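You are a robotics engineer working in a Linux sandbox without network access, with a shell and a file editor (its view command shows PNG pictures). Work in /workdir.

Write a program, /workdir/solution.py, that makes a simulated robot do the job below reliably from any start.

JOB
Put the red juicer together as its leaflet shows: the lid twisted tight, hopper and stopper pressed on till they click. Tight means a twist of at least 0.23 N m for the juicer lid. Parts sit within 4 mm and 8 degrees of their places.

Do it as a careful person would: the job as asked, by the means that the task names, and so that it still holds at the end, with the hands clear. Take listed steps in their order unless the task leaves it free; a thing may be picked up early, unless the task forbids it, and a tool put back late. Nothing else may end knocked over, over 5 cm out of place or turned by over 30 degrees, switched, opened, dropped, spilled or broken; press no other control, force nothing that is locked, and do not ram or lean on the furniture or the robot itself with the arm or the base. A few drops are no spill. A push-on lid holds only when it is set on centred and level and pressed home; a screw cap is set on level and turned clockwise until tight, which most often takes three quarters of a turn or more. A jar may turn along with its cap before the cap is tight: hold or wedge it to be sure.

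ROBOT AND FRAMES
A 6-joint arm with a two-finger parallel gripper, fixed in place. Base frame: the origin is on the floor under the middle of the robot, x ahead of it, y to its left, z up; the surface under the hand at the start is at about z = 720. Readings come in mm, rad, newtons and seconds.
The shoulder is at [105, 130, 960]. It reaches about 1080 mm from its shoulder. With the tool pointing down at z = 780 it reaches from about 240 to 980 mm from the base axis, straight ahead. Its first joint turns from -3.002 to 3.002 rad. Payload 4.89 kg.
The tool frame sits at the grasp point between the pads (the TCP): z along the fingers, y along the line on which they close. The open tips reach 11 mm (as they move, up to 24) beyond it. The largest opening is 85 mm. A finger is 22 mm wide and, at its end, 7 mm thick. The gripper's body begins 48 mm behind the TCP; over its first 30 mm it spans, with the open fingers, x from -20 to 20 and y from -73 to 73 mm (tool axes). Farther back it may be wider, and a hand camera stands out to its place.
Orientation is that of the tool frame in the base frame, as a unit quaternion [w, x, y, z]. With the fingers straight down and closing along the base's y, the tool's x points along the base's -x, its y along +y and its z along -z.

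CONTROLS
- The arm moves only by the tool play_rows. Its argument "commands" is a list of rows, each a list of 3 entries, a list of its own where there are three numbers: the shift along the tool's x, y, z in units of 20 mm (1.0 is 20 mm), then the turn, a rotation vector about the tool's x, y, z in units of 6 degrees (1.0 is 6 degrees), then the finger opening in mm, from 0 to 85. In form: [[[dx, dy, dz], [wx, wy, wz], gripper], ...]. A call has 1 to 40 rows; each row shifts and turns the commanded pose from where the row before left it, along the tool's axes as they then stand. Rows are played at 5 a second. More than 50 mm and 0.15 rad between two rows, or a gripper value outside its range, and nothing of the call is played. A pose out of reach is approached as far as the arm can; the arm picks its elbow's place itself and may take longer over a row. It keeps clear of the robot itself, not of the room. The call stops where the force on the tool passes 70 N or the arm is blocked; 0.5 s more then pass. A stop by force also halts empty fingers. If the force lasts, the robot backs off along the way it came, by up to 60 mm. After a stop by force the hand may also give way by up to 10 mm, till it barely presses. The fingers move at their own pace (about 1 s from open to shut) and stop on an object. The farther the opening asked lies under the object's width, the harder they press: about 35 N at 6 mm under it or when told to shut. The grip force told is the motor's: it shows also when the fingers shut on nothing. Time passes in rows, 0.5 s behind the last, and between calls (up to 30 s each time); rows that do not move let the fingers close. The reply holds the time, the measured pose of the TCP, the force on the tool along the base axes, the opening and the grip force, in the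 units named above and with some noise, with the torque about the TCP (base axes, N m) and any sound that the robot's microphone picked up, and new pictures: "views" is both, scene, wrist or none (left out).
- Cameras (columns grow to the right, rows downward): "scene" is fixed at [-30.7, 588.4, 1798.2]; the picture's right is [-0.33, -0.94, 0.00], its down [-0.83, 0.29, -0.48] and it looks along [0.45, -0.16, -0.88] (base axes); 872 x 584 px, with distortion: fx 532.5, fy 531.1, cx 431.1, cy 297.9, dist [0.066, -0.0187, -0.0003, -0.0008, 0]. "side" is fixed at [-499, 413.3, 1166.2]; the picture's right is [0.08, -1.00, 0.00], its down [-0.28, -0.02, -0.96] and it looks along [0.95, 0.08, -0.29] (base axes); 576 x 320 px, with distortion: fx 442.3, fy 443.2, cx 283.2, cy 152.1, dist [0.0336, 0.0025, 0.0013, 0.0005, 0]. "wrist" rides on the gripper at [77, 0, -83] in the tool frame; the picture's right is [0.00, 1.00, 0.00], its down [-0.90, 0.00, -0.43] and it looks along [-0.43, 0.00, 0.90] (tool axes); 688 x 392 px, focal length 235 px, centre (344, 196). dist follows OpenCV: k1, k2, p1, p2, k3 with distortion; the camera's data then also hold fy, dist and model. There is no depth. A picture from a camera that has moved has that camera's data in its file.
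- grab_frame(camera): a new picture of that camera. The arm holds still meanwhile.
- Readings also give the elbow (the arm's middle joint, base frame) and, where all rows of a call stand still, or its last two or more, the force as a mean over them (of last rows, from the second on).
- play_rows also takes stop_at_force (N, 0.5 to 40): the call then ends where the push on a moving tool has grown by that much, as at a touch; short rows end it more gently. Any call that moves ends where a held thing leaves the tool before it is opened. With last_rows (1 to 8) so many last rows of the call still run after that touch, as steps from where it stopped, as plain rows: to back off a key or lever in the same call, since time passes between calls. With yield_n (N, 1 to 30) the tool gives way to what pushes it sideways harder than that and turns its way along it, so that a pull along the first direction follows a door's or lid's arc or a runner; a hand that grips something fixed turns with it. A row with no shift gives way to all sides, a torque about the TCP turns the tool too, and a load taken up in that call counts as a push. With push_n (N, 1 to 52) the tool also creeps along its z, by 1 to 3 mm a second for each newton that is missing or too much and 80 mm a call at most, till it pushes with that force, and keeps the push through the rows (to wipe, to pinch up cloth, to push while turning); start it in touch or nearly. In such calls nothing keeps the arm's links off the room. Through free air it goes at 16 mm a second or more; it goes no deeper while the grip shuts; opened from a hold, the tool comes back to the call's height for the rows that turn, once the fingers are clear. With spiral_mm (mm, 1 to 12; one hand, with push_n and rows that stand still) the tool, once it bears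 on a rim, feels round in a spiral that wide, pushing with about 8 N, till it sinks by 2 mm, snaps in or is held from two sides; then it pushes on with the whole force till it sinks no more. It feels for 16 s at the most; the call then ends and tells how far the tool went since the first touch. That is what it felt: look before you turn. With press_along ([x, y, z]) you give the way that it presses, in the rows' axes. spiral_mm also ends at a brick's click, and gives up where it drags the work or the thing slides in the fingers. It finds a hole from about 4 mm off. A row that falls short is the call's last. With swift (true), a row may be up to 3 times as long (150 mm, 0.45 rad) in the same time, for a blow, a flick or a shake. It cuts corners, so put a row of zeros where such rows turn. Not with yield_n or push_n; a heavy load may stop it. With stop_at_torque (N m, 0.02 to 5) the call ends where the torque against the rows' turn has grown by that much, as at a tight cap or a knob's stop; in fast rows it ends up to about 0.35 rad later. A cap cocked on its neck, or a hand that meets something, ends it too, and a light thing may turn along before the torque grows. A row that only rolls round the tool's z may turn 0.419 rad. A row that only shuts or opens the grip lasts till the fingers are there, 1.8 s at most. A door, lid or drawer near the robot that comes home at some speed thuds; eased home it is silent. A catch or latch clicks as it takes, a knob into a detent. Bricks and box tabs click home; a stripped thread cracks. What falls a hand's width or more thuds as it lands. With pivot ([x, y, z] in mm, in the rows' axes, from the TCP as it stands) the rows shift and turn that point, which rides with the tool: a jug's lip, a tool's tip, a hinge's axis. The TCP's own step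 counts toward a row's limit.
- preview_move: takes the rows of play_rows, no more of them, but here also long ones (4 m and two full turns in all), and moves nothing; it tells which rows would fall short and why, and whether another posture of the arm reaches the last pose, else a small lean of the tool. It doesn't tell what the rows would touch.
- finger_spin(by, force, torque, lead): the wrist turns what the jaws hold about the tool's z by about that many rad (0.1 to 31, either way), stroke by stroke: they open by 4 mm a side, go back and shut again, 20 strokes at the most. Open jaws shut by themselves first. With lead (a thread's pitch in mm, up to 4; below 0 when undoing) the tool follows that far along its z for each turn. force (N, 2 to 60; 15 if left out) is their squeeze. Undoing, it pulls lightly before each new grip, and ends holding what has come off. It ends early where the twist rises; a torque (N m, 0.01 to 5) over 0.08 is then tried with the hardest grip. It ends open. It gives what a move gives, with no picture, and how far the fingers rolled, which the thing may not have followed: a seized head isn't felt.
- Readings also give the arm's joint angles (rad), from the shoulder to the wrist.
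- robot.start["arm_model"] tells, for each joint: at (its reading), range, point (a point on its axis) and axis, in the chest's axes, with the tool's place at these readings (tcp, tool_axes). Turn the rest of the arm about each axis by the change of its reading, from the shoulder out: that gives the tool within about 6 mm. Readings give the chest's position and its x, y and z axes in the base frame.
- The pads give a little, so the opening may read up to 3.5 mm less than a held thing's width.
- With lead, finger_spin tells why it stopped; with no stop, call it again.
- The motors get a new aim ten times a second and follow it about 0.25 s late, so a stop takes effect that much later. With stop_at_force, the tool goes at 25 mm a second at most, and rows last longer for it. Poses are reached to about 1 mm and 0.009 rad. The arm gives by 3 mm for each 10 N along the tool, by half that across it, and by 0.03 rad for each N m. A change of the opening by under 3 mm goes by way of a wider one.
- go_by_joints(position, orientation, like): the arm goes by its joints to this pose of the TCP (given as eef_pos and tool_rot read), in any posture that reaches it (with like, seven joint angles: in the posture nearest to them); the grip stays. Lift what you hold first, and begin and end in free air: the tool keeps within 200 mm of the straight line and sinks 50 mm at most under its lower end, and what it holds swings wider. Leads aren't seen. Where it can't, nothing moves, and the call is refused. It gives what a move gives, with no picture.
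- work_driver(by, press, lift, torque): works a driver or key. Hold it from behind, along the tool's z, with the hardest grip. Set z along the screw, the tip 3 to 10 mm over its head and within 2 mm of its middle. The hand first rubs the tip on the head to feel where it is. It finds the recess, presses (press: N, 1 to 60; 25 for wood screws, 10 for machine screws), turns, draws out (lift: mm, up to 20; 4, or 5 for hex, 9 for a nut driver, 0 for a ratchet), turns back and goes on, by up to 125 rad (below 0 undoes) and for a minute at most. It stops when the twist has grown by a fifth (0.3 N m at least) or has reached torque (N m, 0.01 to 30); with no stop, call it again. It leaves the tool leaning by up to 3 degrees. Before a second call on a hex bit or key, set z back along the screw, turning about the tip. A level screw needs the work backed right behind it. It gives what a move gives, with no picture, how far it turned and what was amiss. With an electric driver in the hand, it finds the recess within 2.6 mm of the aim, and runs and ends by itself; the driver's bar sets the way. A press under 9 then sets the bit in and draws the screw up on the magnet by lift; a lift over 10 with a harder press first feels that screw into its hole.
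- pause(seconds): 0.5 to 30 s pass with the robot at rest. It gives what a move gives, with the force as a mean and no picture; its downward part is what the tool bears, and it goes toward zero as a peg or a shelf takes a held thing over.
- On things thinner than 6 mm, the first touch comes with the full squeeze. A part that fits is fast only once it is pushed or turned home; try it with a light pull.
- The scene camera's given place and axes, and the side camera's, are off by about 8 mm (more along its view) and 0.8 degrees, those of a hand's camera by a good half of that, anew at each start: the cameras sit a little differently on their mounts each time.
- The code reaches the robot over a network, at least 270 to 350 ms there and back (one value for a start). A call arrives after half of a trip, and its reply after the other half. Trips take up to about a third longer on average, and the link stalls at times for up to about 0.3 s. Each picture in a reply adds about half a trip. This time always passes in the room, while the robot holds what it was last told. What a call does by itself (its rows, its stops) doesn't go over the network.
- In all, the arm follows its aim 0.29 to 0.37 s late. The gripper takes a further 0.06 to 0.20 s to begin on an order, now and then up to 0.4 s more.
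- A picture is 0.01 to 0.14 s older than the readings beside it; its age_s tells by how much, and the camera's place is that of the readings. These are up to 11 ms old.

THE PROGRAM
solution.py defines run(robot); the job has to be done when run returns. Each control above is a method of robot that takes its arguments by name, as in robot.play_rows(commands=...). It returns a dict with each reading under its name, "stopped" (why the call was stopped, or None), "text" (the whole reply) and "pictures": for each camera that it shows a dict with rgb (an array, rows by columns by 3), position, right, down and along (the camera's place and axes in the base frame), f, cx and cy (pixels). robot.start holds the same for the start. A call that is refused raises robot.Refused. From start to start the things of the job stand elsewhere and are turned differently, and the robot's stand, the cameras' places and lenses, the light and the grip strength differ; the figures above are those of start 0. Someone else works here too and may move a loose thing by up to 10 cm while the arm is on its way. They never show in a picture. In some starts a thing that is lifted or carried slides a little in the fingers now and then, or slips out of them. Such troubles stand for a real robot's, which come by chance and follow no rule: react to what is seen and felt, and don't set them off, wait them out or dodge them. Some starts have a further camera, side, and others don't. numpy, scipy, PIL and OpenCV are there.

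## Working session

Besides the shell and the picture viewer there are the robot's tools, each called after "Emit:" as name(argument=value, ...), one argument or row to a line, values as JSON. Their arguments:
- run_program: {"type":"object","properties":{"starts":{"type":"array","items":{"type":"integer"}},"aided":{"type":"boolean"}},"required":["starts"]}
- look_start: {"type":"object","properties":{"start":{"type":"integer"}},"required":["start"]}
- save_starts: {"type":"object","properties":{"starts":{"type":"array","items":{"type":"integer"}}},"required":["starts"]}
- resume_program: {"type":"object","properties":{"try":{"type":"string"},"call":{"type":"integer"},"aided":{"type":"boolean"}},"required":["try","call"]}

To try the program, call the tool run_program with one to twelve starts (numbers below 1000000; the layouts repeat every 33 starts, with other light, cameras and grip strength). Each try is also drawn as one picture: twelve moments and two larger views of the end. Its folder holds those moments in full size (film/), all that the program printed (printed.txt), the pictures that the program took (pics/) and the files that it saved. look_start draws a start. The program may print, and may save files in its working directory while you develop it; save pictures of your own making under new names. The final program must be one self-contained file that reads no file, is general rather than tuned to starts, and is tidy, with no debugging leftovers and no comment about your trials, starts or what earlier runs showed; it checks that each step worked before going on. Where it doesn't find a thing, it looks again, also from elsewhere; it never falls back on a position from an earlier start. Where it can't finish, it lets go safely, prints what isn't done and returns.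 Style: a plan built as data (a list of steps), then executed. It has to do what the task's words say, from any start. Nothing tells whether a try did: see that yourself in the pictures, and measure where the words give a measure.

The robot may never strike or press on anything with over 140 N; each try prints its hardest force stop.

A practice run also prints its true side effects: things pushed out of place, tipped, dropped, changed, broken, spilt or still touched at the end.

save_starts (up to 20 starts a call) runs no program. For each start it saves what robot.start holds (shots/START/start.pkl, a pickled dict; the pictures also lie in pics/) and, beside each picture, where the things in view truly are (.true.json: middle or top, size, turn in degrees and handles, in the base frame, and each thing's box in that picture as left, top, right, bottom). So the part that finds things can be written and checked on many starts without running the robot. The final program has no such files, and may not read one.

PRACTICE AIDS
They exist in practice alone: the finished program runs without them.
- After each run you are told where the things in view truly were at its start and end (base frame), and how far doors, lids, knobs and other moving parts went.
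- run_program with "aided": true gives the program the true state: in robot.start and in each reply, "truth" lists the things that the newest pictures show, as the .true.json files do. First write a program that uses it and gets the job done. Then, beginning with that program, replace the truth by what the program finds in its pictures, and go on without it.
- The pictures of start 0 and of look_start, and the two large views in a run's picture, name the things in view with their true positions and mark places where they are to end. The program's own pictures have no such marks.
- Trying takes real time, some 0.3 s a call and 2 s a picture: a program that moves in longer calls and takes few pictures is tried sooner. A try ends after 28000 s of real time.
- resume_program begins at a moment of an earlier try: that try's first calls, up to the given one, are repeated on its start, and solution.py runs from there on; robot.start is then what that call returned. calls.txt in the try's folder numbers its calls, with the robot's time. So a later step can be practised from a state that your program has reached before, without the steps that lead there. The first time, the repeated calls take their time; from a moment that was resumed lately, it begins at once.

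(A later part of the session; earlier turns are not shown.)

View /workdir/v/l0.png

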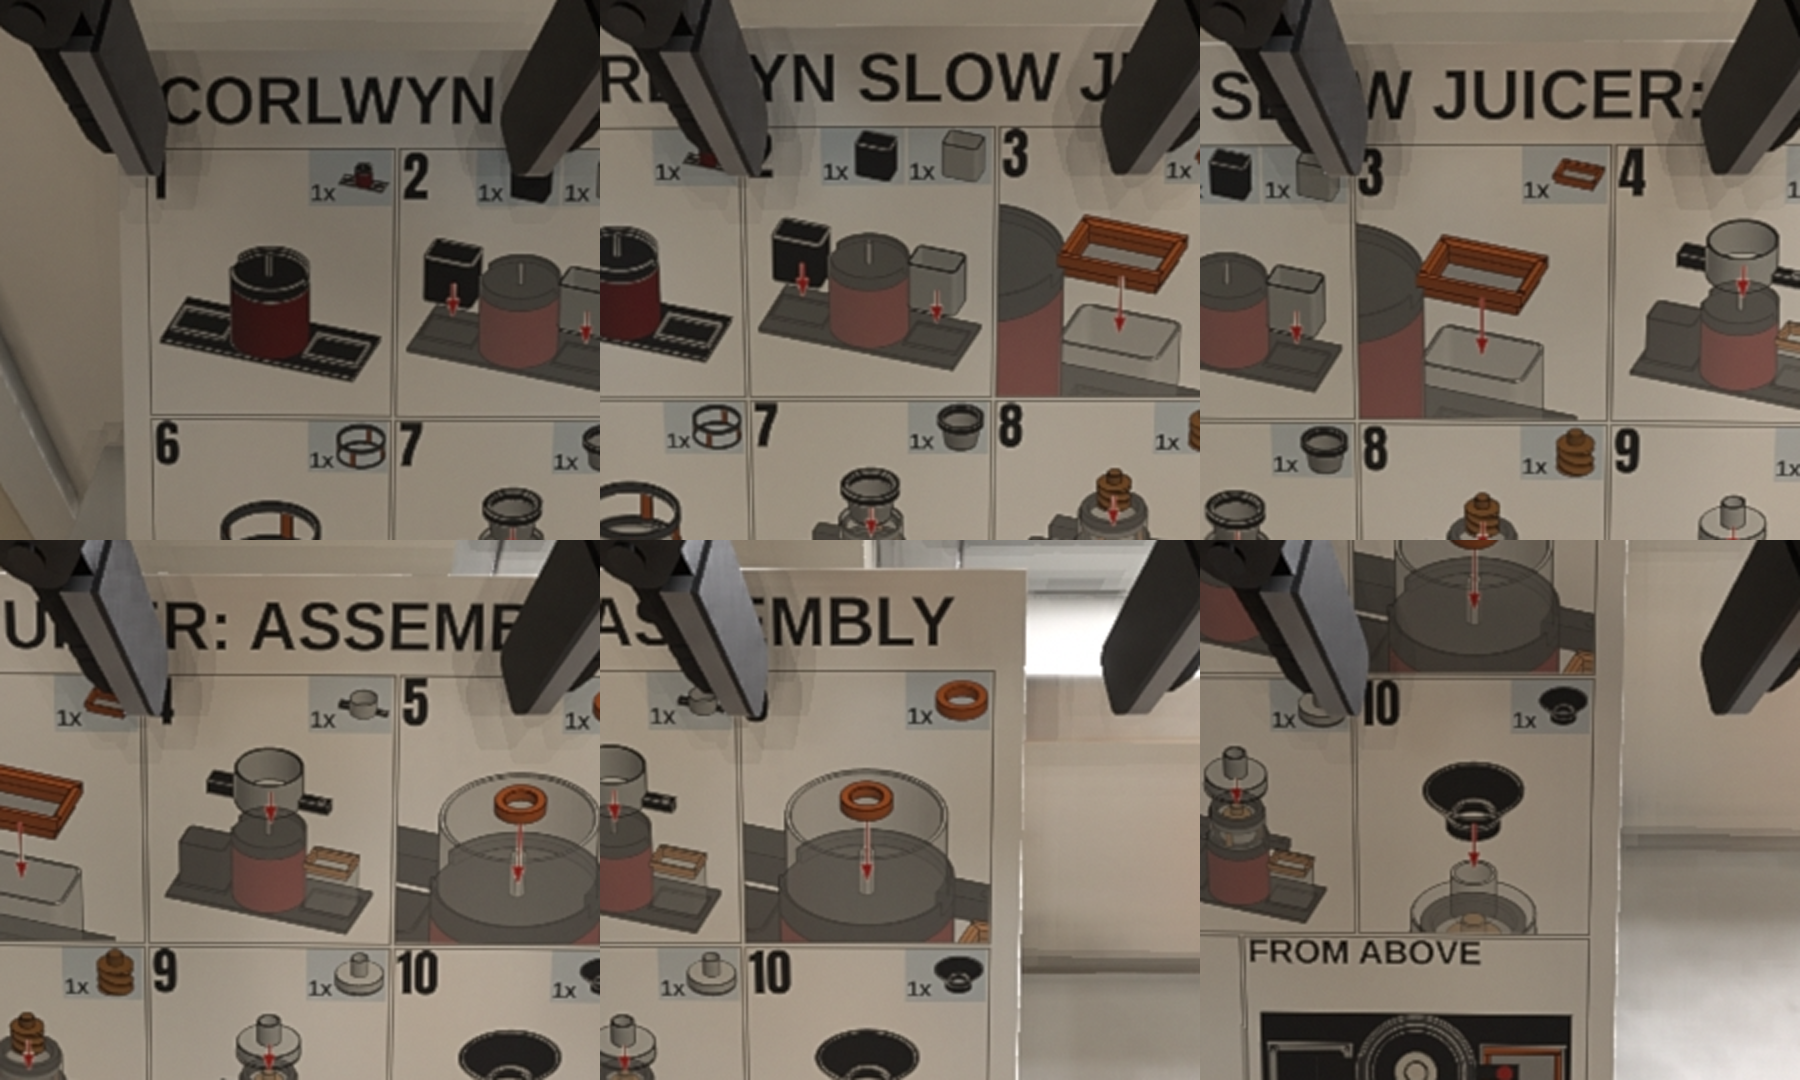

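View /workdir/v/l1.png

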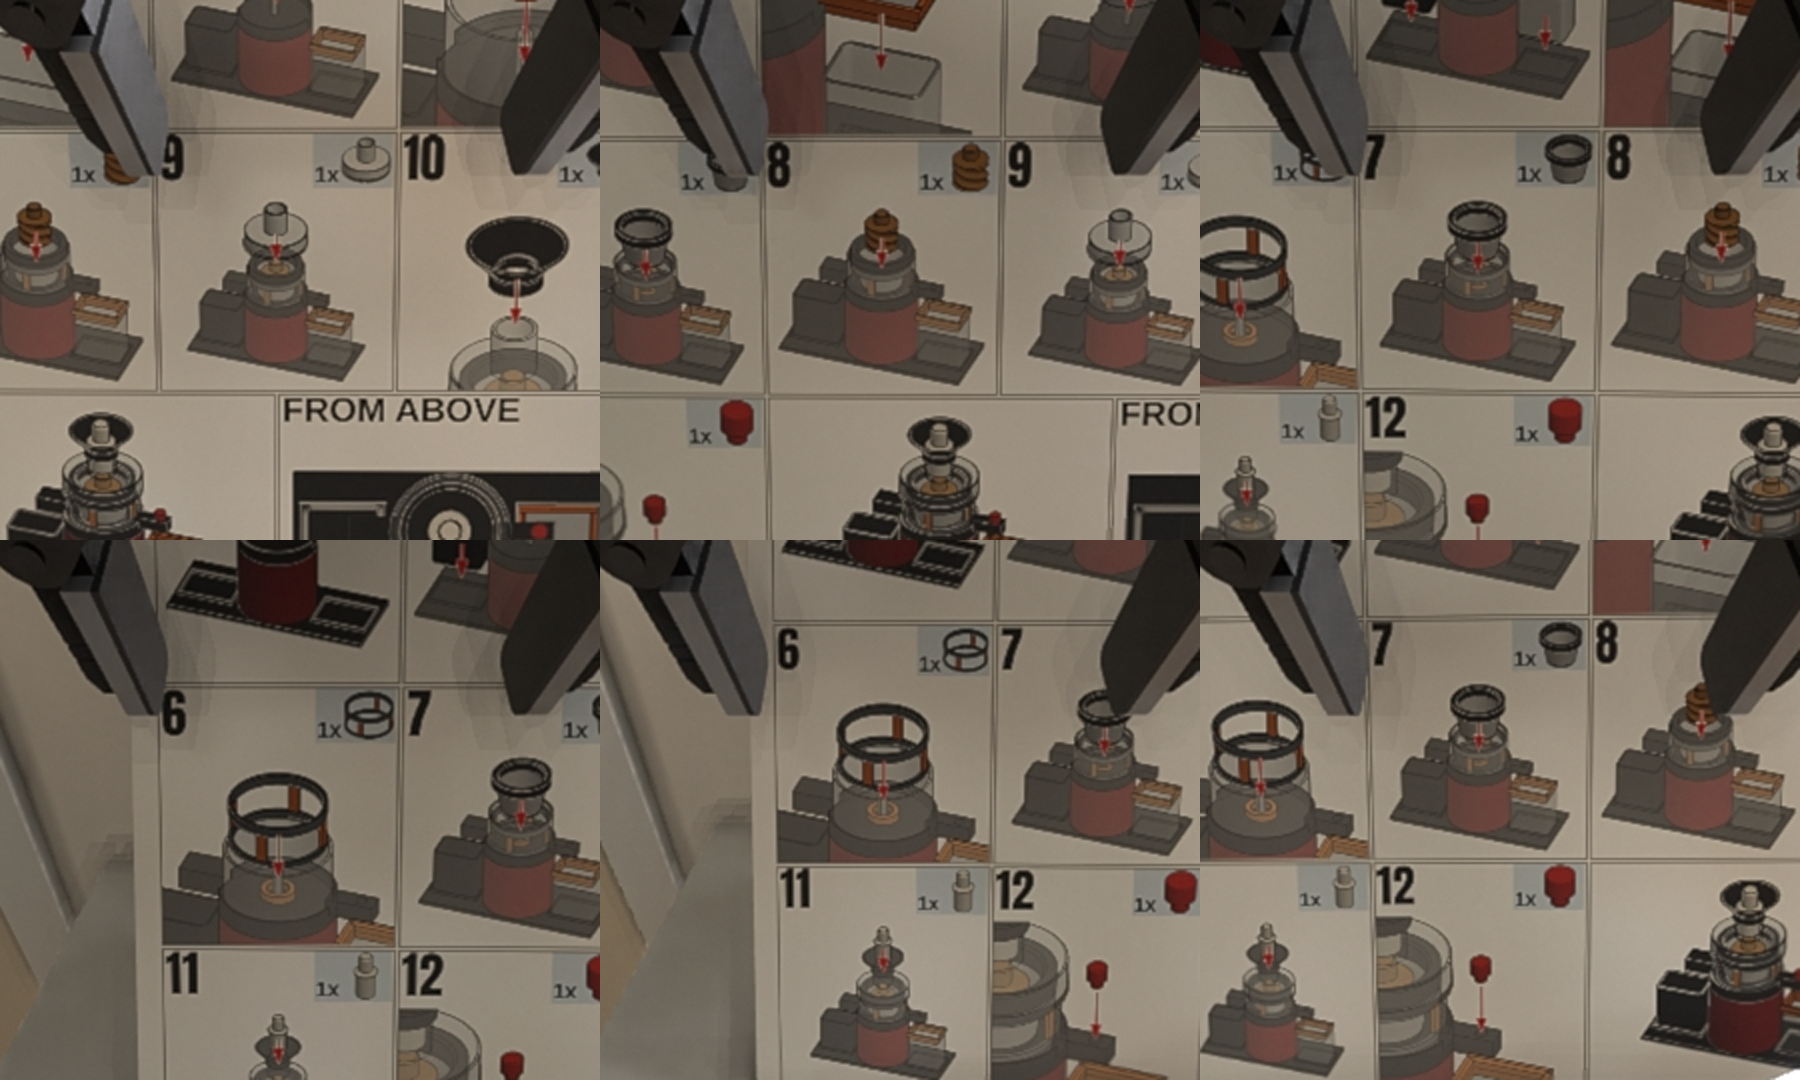

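View /workdir/v/l2.png

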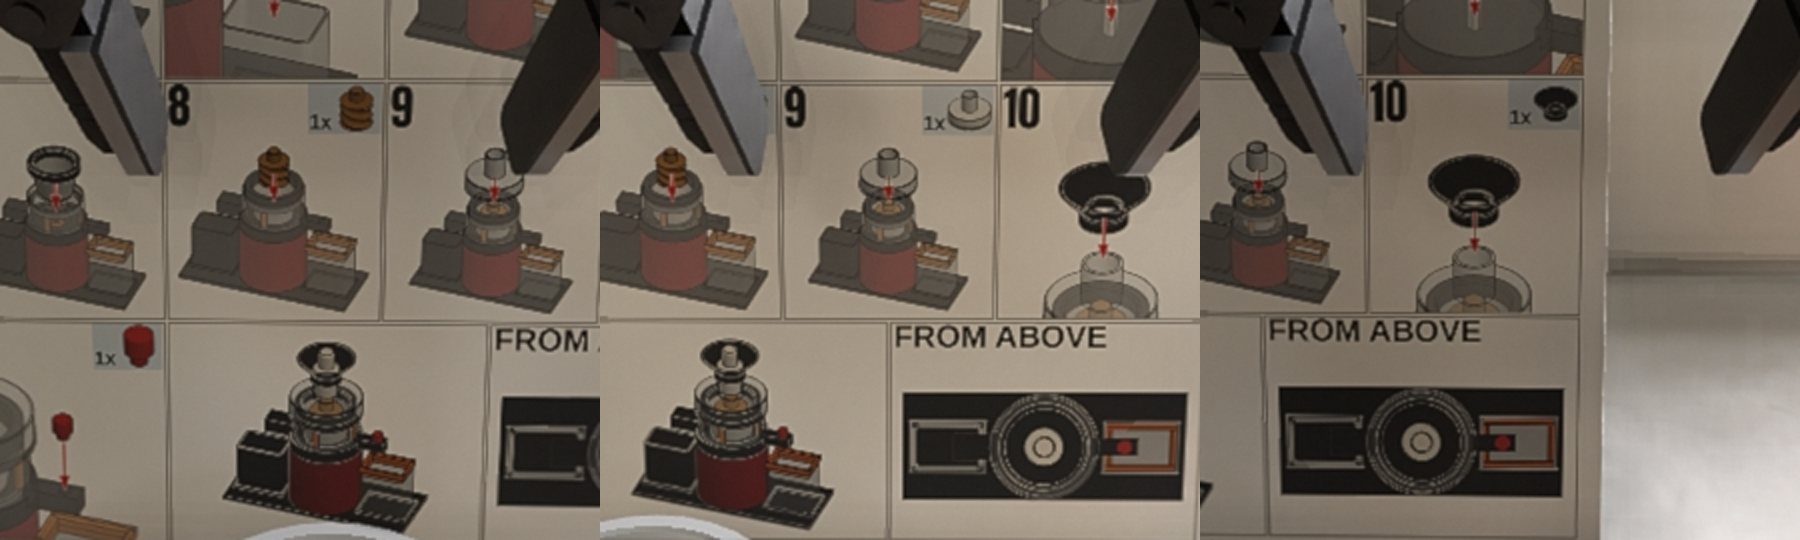

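```bash
cd /workdir; cat > solution.py <<'E'
import numpy as np, pickle
from scipy.spatial.transform import Rotation as Rot
def R_of(q): return Rot.from_quat([q[1],q[2],q[3],q[0]]).as_matrix()
def down(yaw,pitch=0):
    return Rot.from_euler('z',yaw,degrees=True).as_matrix()@Rot.from_euler('y',-pitch,degrees=True).as_matrix()@np.diag([-1.,1,-1])
class A:
    def __init__(s,r):
        s.r=r; s.last=r.start; s.g=85; s.p,s.R=s.pose()
    def pose(s): return np.array(s.last['eef_pos']),R_of(s.last['tool_rot'])
    def go(s,p,R,views='none',**k):
        p0,R0=s.p,s.R; p=np.array(p,float)
        rv=Rot.from_matrix(R0.T@R).as_rotvec()
        n=int(max(1,np.ceil(np.linalg.norm(p-p0)/40),np.ceil(np.linalg.norm(rv)/0.14)))
        rows=[]
        for i in range(n):
            Ri=R0@Rot.from_rotvec(rv*i/n).as_matrix()
            rows.append([(Ri.T@(p-p0)/n/20).tolist(),(np.degrees(rv)/n/6).tolist(),s.g])
        s.last=s.r.play_rows(commands=rows,views=views,**k)
        s.p,s.R=p,R
        p1,R1=s.pose()
        print('go',n,(p1-p).round(1),Rot.from_matrix(R1@R.T).as_rotvec().round(4),s.last['stopped'],s.last['t'])
        s.p,s.R=p1,R1
        return s.last
T={'jug':(598,168,772),'cup':(664,32,772),'sieve':(409,267,738),'bowl':(400,665,762),'seal':(762,366,733),'wiper':(165,616,754),'strainer':(877,317,762),'auger':(470,181,758),'pusher':(368,358,772),'lid':(293,500,770),'hopper':(999,165,747),'stopper':(780,69,739),'base':(571,402,880),'trayp':(490,483,735),'trayj':(652,321,735)}
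def run(robot):
    a=A(robot); out=[]
    for n,c in T.items():
        c=np.array(c,float)
        az=np.degrees(np.arctan2(c[1],c[0]))
        views=[(az,-25,190),(az,0,190),(az-70,10,190),(az+70,10,190)]
        if n in('hopper','strainer','stopper'): views=[(az,0,190),(az,25,190),(az-50,20,190),(az+50,20,190)]
        if n.startswith('tray'): views=[(45,-25,280),(45,-5,280)]
        for y,pt,d in views:
            R=down(y,pt); al=R@np.array([-.43,0,.903])
            p=c-al*(d+(30 if n in('bowl','base') else 0))-R@np.array([77,0,-83.])
            a.go([*a.p[:2],1000],a.R)
            a.go([*p[:2],1000],R)
            a.go(p,R)
            r=robot.grab_frame(camera='wrist')
            out.append((n,r['pictures']['wrist'],a.last['eef_pos'],a.last['tool_rot']))
    print(r.keys())
    pickle.dump(out,open('close0.pkl','wb'))
E
```

```text
(no output)
```

Emit:
run_program(
  starts=[0],
)

```text
start 0: the program ran to its end; ended at 408 s after 224 calls; force stops 0; side effects: none; picture: runs/004_start0/film.png
truly, at the start (base frame, mm): juice jug middle [598.0, 168.0, 772.0], turned 120.0 degrees; pulp cup middle [664.0, 32.0, 772.0], turned -67.0 degrees; froth sieve middle [409.0, 267.0, 738.0], turned 20.0 degrees; juicer bowl middle [400.0, 665.0, 762.0], turned -45.0 degrees; hub seal middle [762.0, 366.0, 733.0], turned 41.0 degrees; wiper frame middle [165.0, 616.0, 754.0], turned -132.0 degrees; strainer cone middle [877.0, 317.0, 762.0], turned 128.0 degrees; juicer auger middle [470.0, 181.0, 758.0], turned 127.0 degrees; food pusher middle [368.0, 358.0, 772.0], turned -3.0 degrees; juicer lid middle [293.0, 500.0, 770.0], turned 73.0 degrees; feed hopper middle [999.0, 165.0, 747.0], turned 130.0 degrees; drip stopper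 middle [780.0, 69.0, 739.0], turned 14.0 degrees
truly, at the end (base frame, mm): juice jug middle [598.0, 168.0, 772.0], turned 120.0 degrees; pulp cup middle [664.0, 32.0, 772.0], turned -67.0 degrees; froth sieve middle [409.0, 267.0, 738.0], turned 20.0 degrees; juicer bowl middle [400.0, 665.0, 762.0], turned -45.0 degrees; hub seal middle [762.0, 366.0, 733.0], turned 41.0 degrees; wiper frame middle [165.0, 616.0, 754.0], turned -132.0 degrees; strainer cone middle [877.0, 317.0, 762.0], turned 128.0 degrees; juicer auger middle [470.0, 181.0, 758.0], turned 127.0 degrees; food pusher middle [368.0, 358.0, 772.0], turned -3.0 degrees; juicer lid middle [293.0, 500.0, 770.0], turned 73.0 degrees; feed hopper middle [999.0, 165.0, 747.0], turned 130.0 degrees; drip stopper middle [780.0, 69.0, 739.0], turned 14.0 degrees; juicer base middle [571.0, 402.0, 815.0], turned -45.0 degrees; packing ring middle [547.0, 235.0, 733.0], turned 135.0 degrees; oak board middle [540.0, 384.0, 724.0], turned -45.0 degrees
.2] [-0.0015 -0.005   0.0021] None 313.2
go 5 [-3.1 -1.4 -0.5] [0. 0. 0.] None 315.8
go 7 [1.1 1.2 2.2] [ 0.0022 -0.0034 -0.0038] None 318.4
go 5 [ 2.7 -1.8 -2.2] [-0.0047  0.0037  0.0008] None 320.4
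go 5 [-0.2  2.4  3. ] [ 0.0002 -0.0043  0.0024] None 323.1
go 13 [-1.5 -0.1 -1.1] [ 0.001   0.0027 -0.0013] None 326.9
go 5 [-1.4 -3.4 -1.1] [ 0.0004  0.0005 -0.0045] None 328.9
go 5 [2.6 1.7 0.6] [0. 0. 0.] None 331.5
go 8 [-2.3 -0.4  2. ] [-0.002  -0.0001  0.0018] None 334.1
go 5 [-0.7  2.7 -3.9] [-0.0022  0.0039  0.0058] None 336.2
go 5 [ 1.2 -1.   0.5] [-0.0019 -0.0021  0.    ] None 338.8
go 4 [ 0.2 -0.3  1.9] [ 0.005   0.0049 -0.001 ] None 340.6
go 5 [-0.4  2.3 -1.6] [ 0.0011 -0.0036  0.0001] None 342.6
go 5 [-0.9 -3.3  1.1] [ 0.0005 -0.0019 -0.002 ] None 345.1
go 7 [ 0.8 -1.2 -0.3] [ 0.0006 -0.0018 -0.0034] None 347.6
go 5 [ 2.  -0.4  4.6] [-0.0003 -0.0032 -0.0007] None 349.6
go 5 [ 0.   2.4 -6.8] [0. 0. 0.] None 352.2
go 13 [-0.9 -0.5  1.2] [-0.0037  0.0046  0.0039] None 355.8
go 5 [-0.5  0.8 -0.3] [ 0.0028 -0.0005 -0.0043] None 358.0
go 5 [-0.3 -1.7  1.5] [-0.0018  0.0035  0.0003] None 360.6
go 11 [0.5 1.1 2.2] [ 0.0034 -0.0018 -0.0001] None 363.9
go 1 [ 0.3 -0.3  0.4] [ 0.0066  0.0013 -0.0011] None 365.1
go 1 [-0.1  0.2 -2.2] [0. 0. 0.] None 367.1
go 4 [-0.7 -2.   1.1] [-0.0057 -0.0018  0.0042] None 369.1
go 1 [ 0.2  0.  -0.3] [-0.0063  0.0001  0.0042] None 370.3
go 1 [ 0.4  1.1 -0.5] [ 0.0006 -0.0019  0.    ] None 372.0
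go 9 [ 2.1  1.5 -0.3] [ 0.0063  0.0045 -0.0051] None 374.9
go 1 [-0.6 -0.2  0.5] [ 0.003  -0.0049 -0.0011] None 376.1
go 1 [-1.2  0.3 -0.3] [-0.0013  0.0025 -0.0002] None 378.0
go 18 [ 0.  -1.8  2. ] [-0.0011 -0.0044 -0.0042] None 382.6
go 1 [ 0.6  0.9 -1.1] [0.0021 0.0052 0.0054] None 383.9
go 1 [-0.7 -1.1  1.3] [ 0.0016 -0.0012 -0.0001] None 385.7
go 9 [-1.4  0.1 -2.6] [-0.0056 -0.0022  0.0019] None 388.6
go 3 [2.8 0.8 0.9] [-0.0002  0.0016 -0.006 ] None 390.2
go 3 [-0.1  0.6 -1.4] [ 0.0025 -0.0011 -0.0002] None 392.4
go 3 [-1.5 -2.3  1.7] [-0.0018  0.0029  0.0012] None 394.0
go 3 [ 0.7  2.1 -0.9] [-0.0044  0.004   0.0013] None 395.7
go 3 [-0.7 -1.8 -0.4] [ 0.0034 -0.0029 -0.    ] None 398.0
go 6 [-0.3 -1.3 -1.7] [ 0.0031 -0.0029  0.0007] None 400.4
go 3 [-0.8  1.   2.2] [ 0.0005  0.0024 -0.0016] None 402.0
go 3 [-0.8  2.3 -2.4] [-0.0007 -0.0024  0.0024] None 404.2
go 3 [ 1.3 -1.4  2.3] [-0.0031  0.0003 -0.0024] None 405.9
go 3 [ 0.7 -2.9 -0.2] [-0.0031  0.0003 -0.0024] None 407.5
dict_keys(['stopped', 'text', 'taken', 'pictures'])
```

```bash
cd /workdir; ls runs/004_start0 | head; python3 - <<'E'
import cv2,pickle,numpy as np
o=pickle.load(open('runs/004_start0/close0.pkl','rb'))
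from collections import defaultdict
D=defaultdict(list)
for n,c,p,q in o: D[n].append(c)
def tile(n,h=110):
    return np.hstack([cv2.resize(c['rgb'][196-h:196+h,344-h:344+h,::-1],(440,440),interpolation=cv2.INTER_CUBIC) for c in D[n]])
cv2.imwrite('v/a.png',np.vstack([tile('jug'),tile('cup'),tile('sieve',80)]))
cv2.imwrite('v/b.png',np.vstack([tile('bowl',140),tile('base',120),tile('lid')]))
cv2.imwrite('v/c.png',np.vstack([tile('wiper',100),tile('strainer',100),tile('hopper',90)]))
cv2.imwrite('v/d.png',np.vstack([tile('auger',70),tile('pusher',70),tile('seal',45),tile('stopper',35)]))
E
```

```text
calls.txt
close0.pkl
film
film.png
pics
printed.txt
solution.py
```

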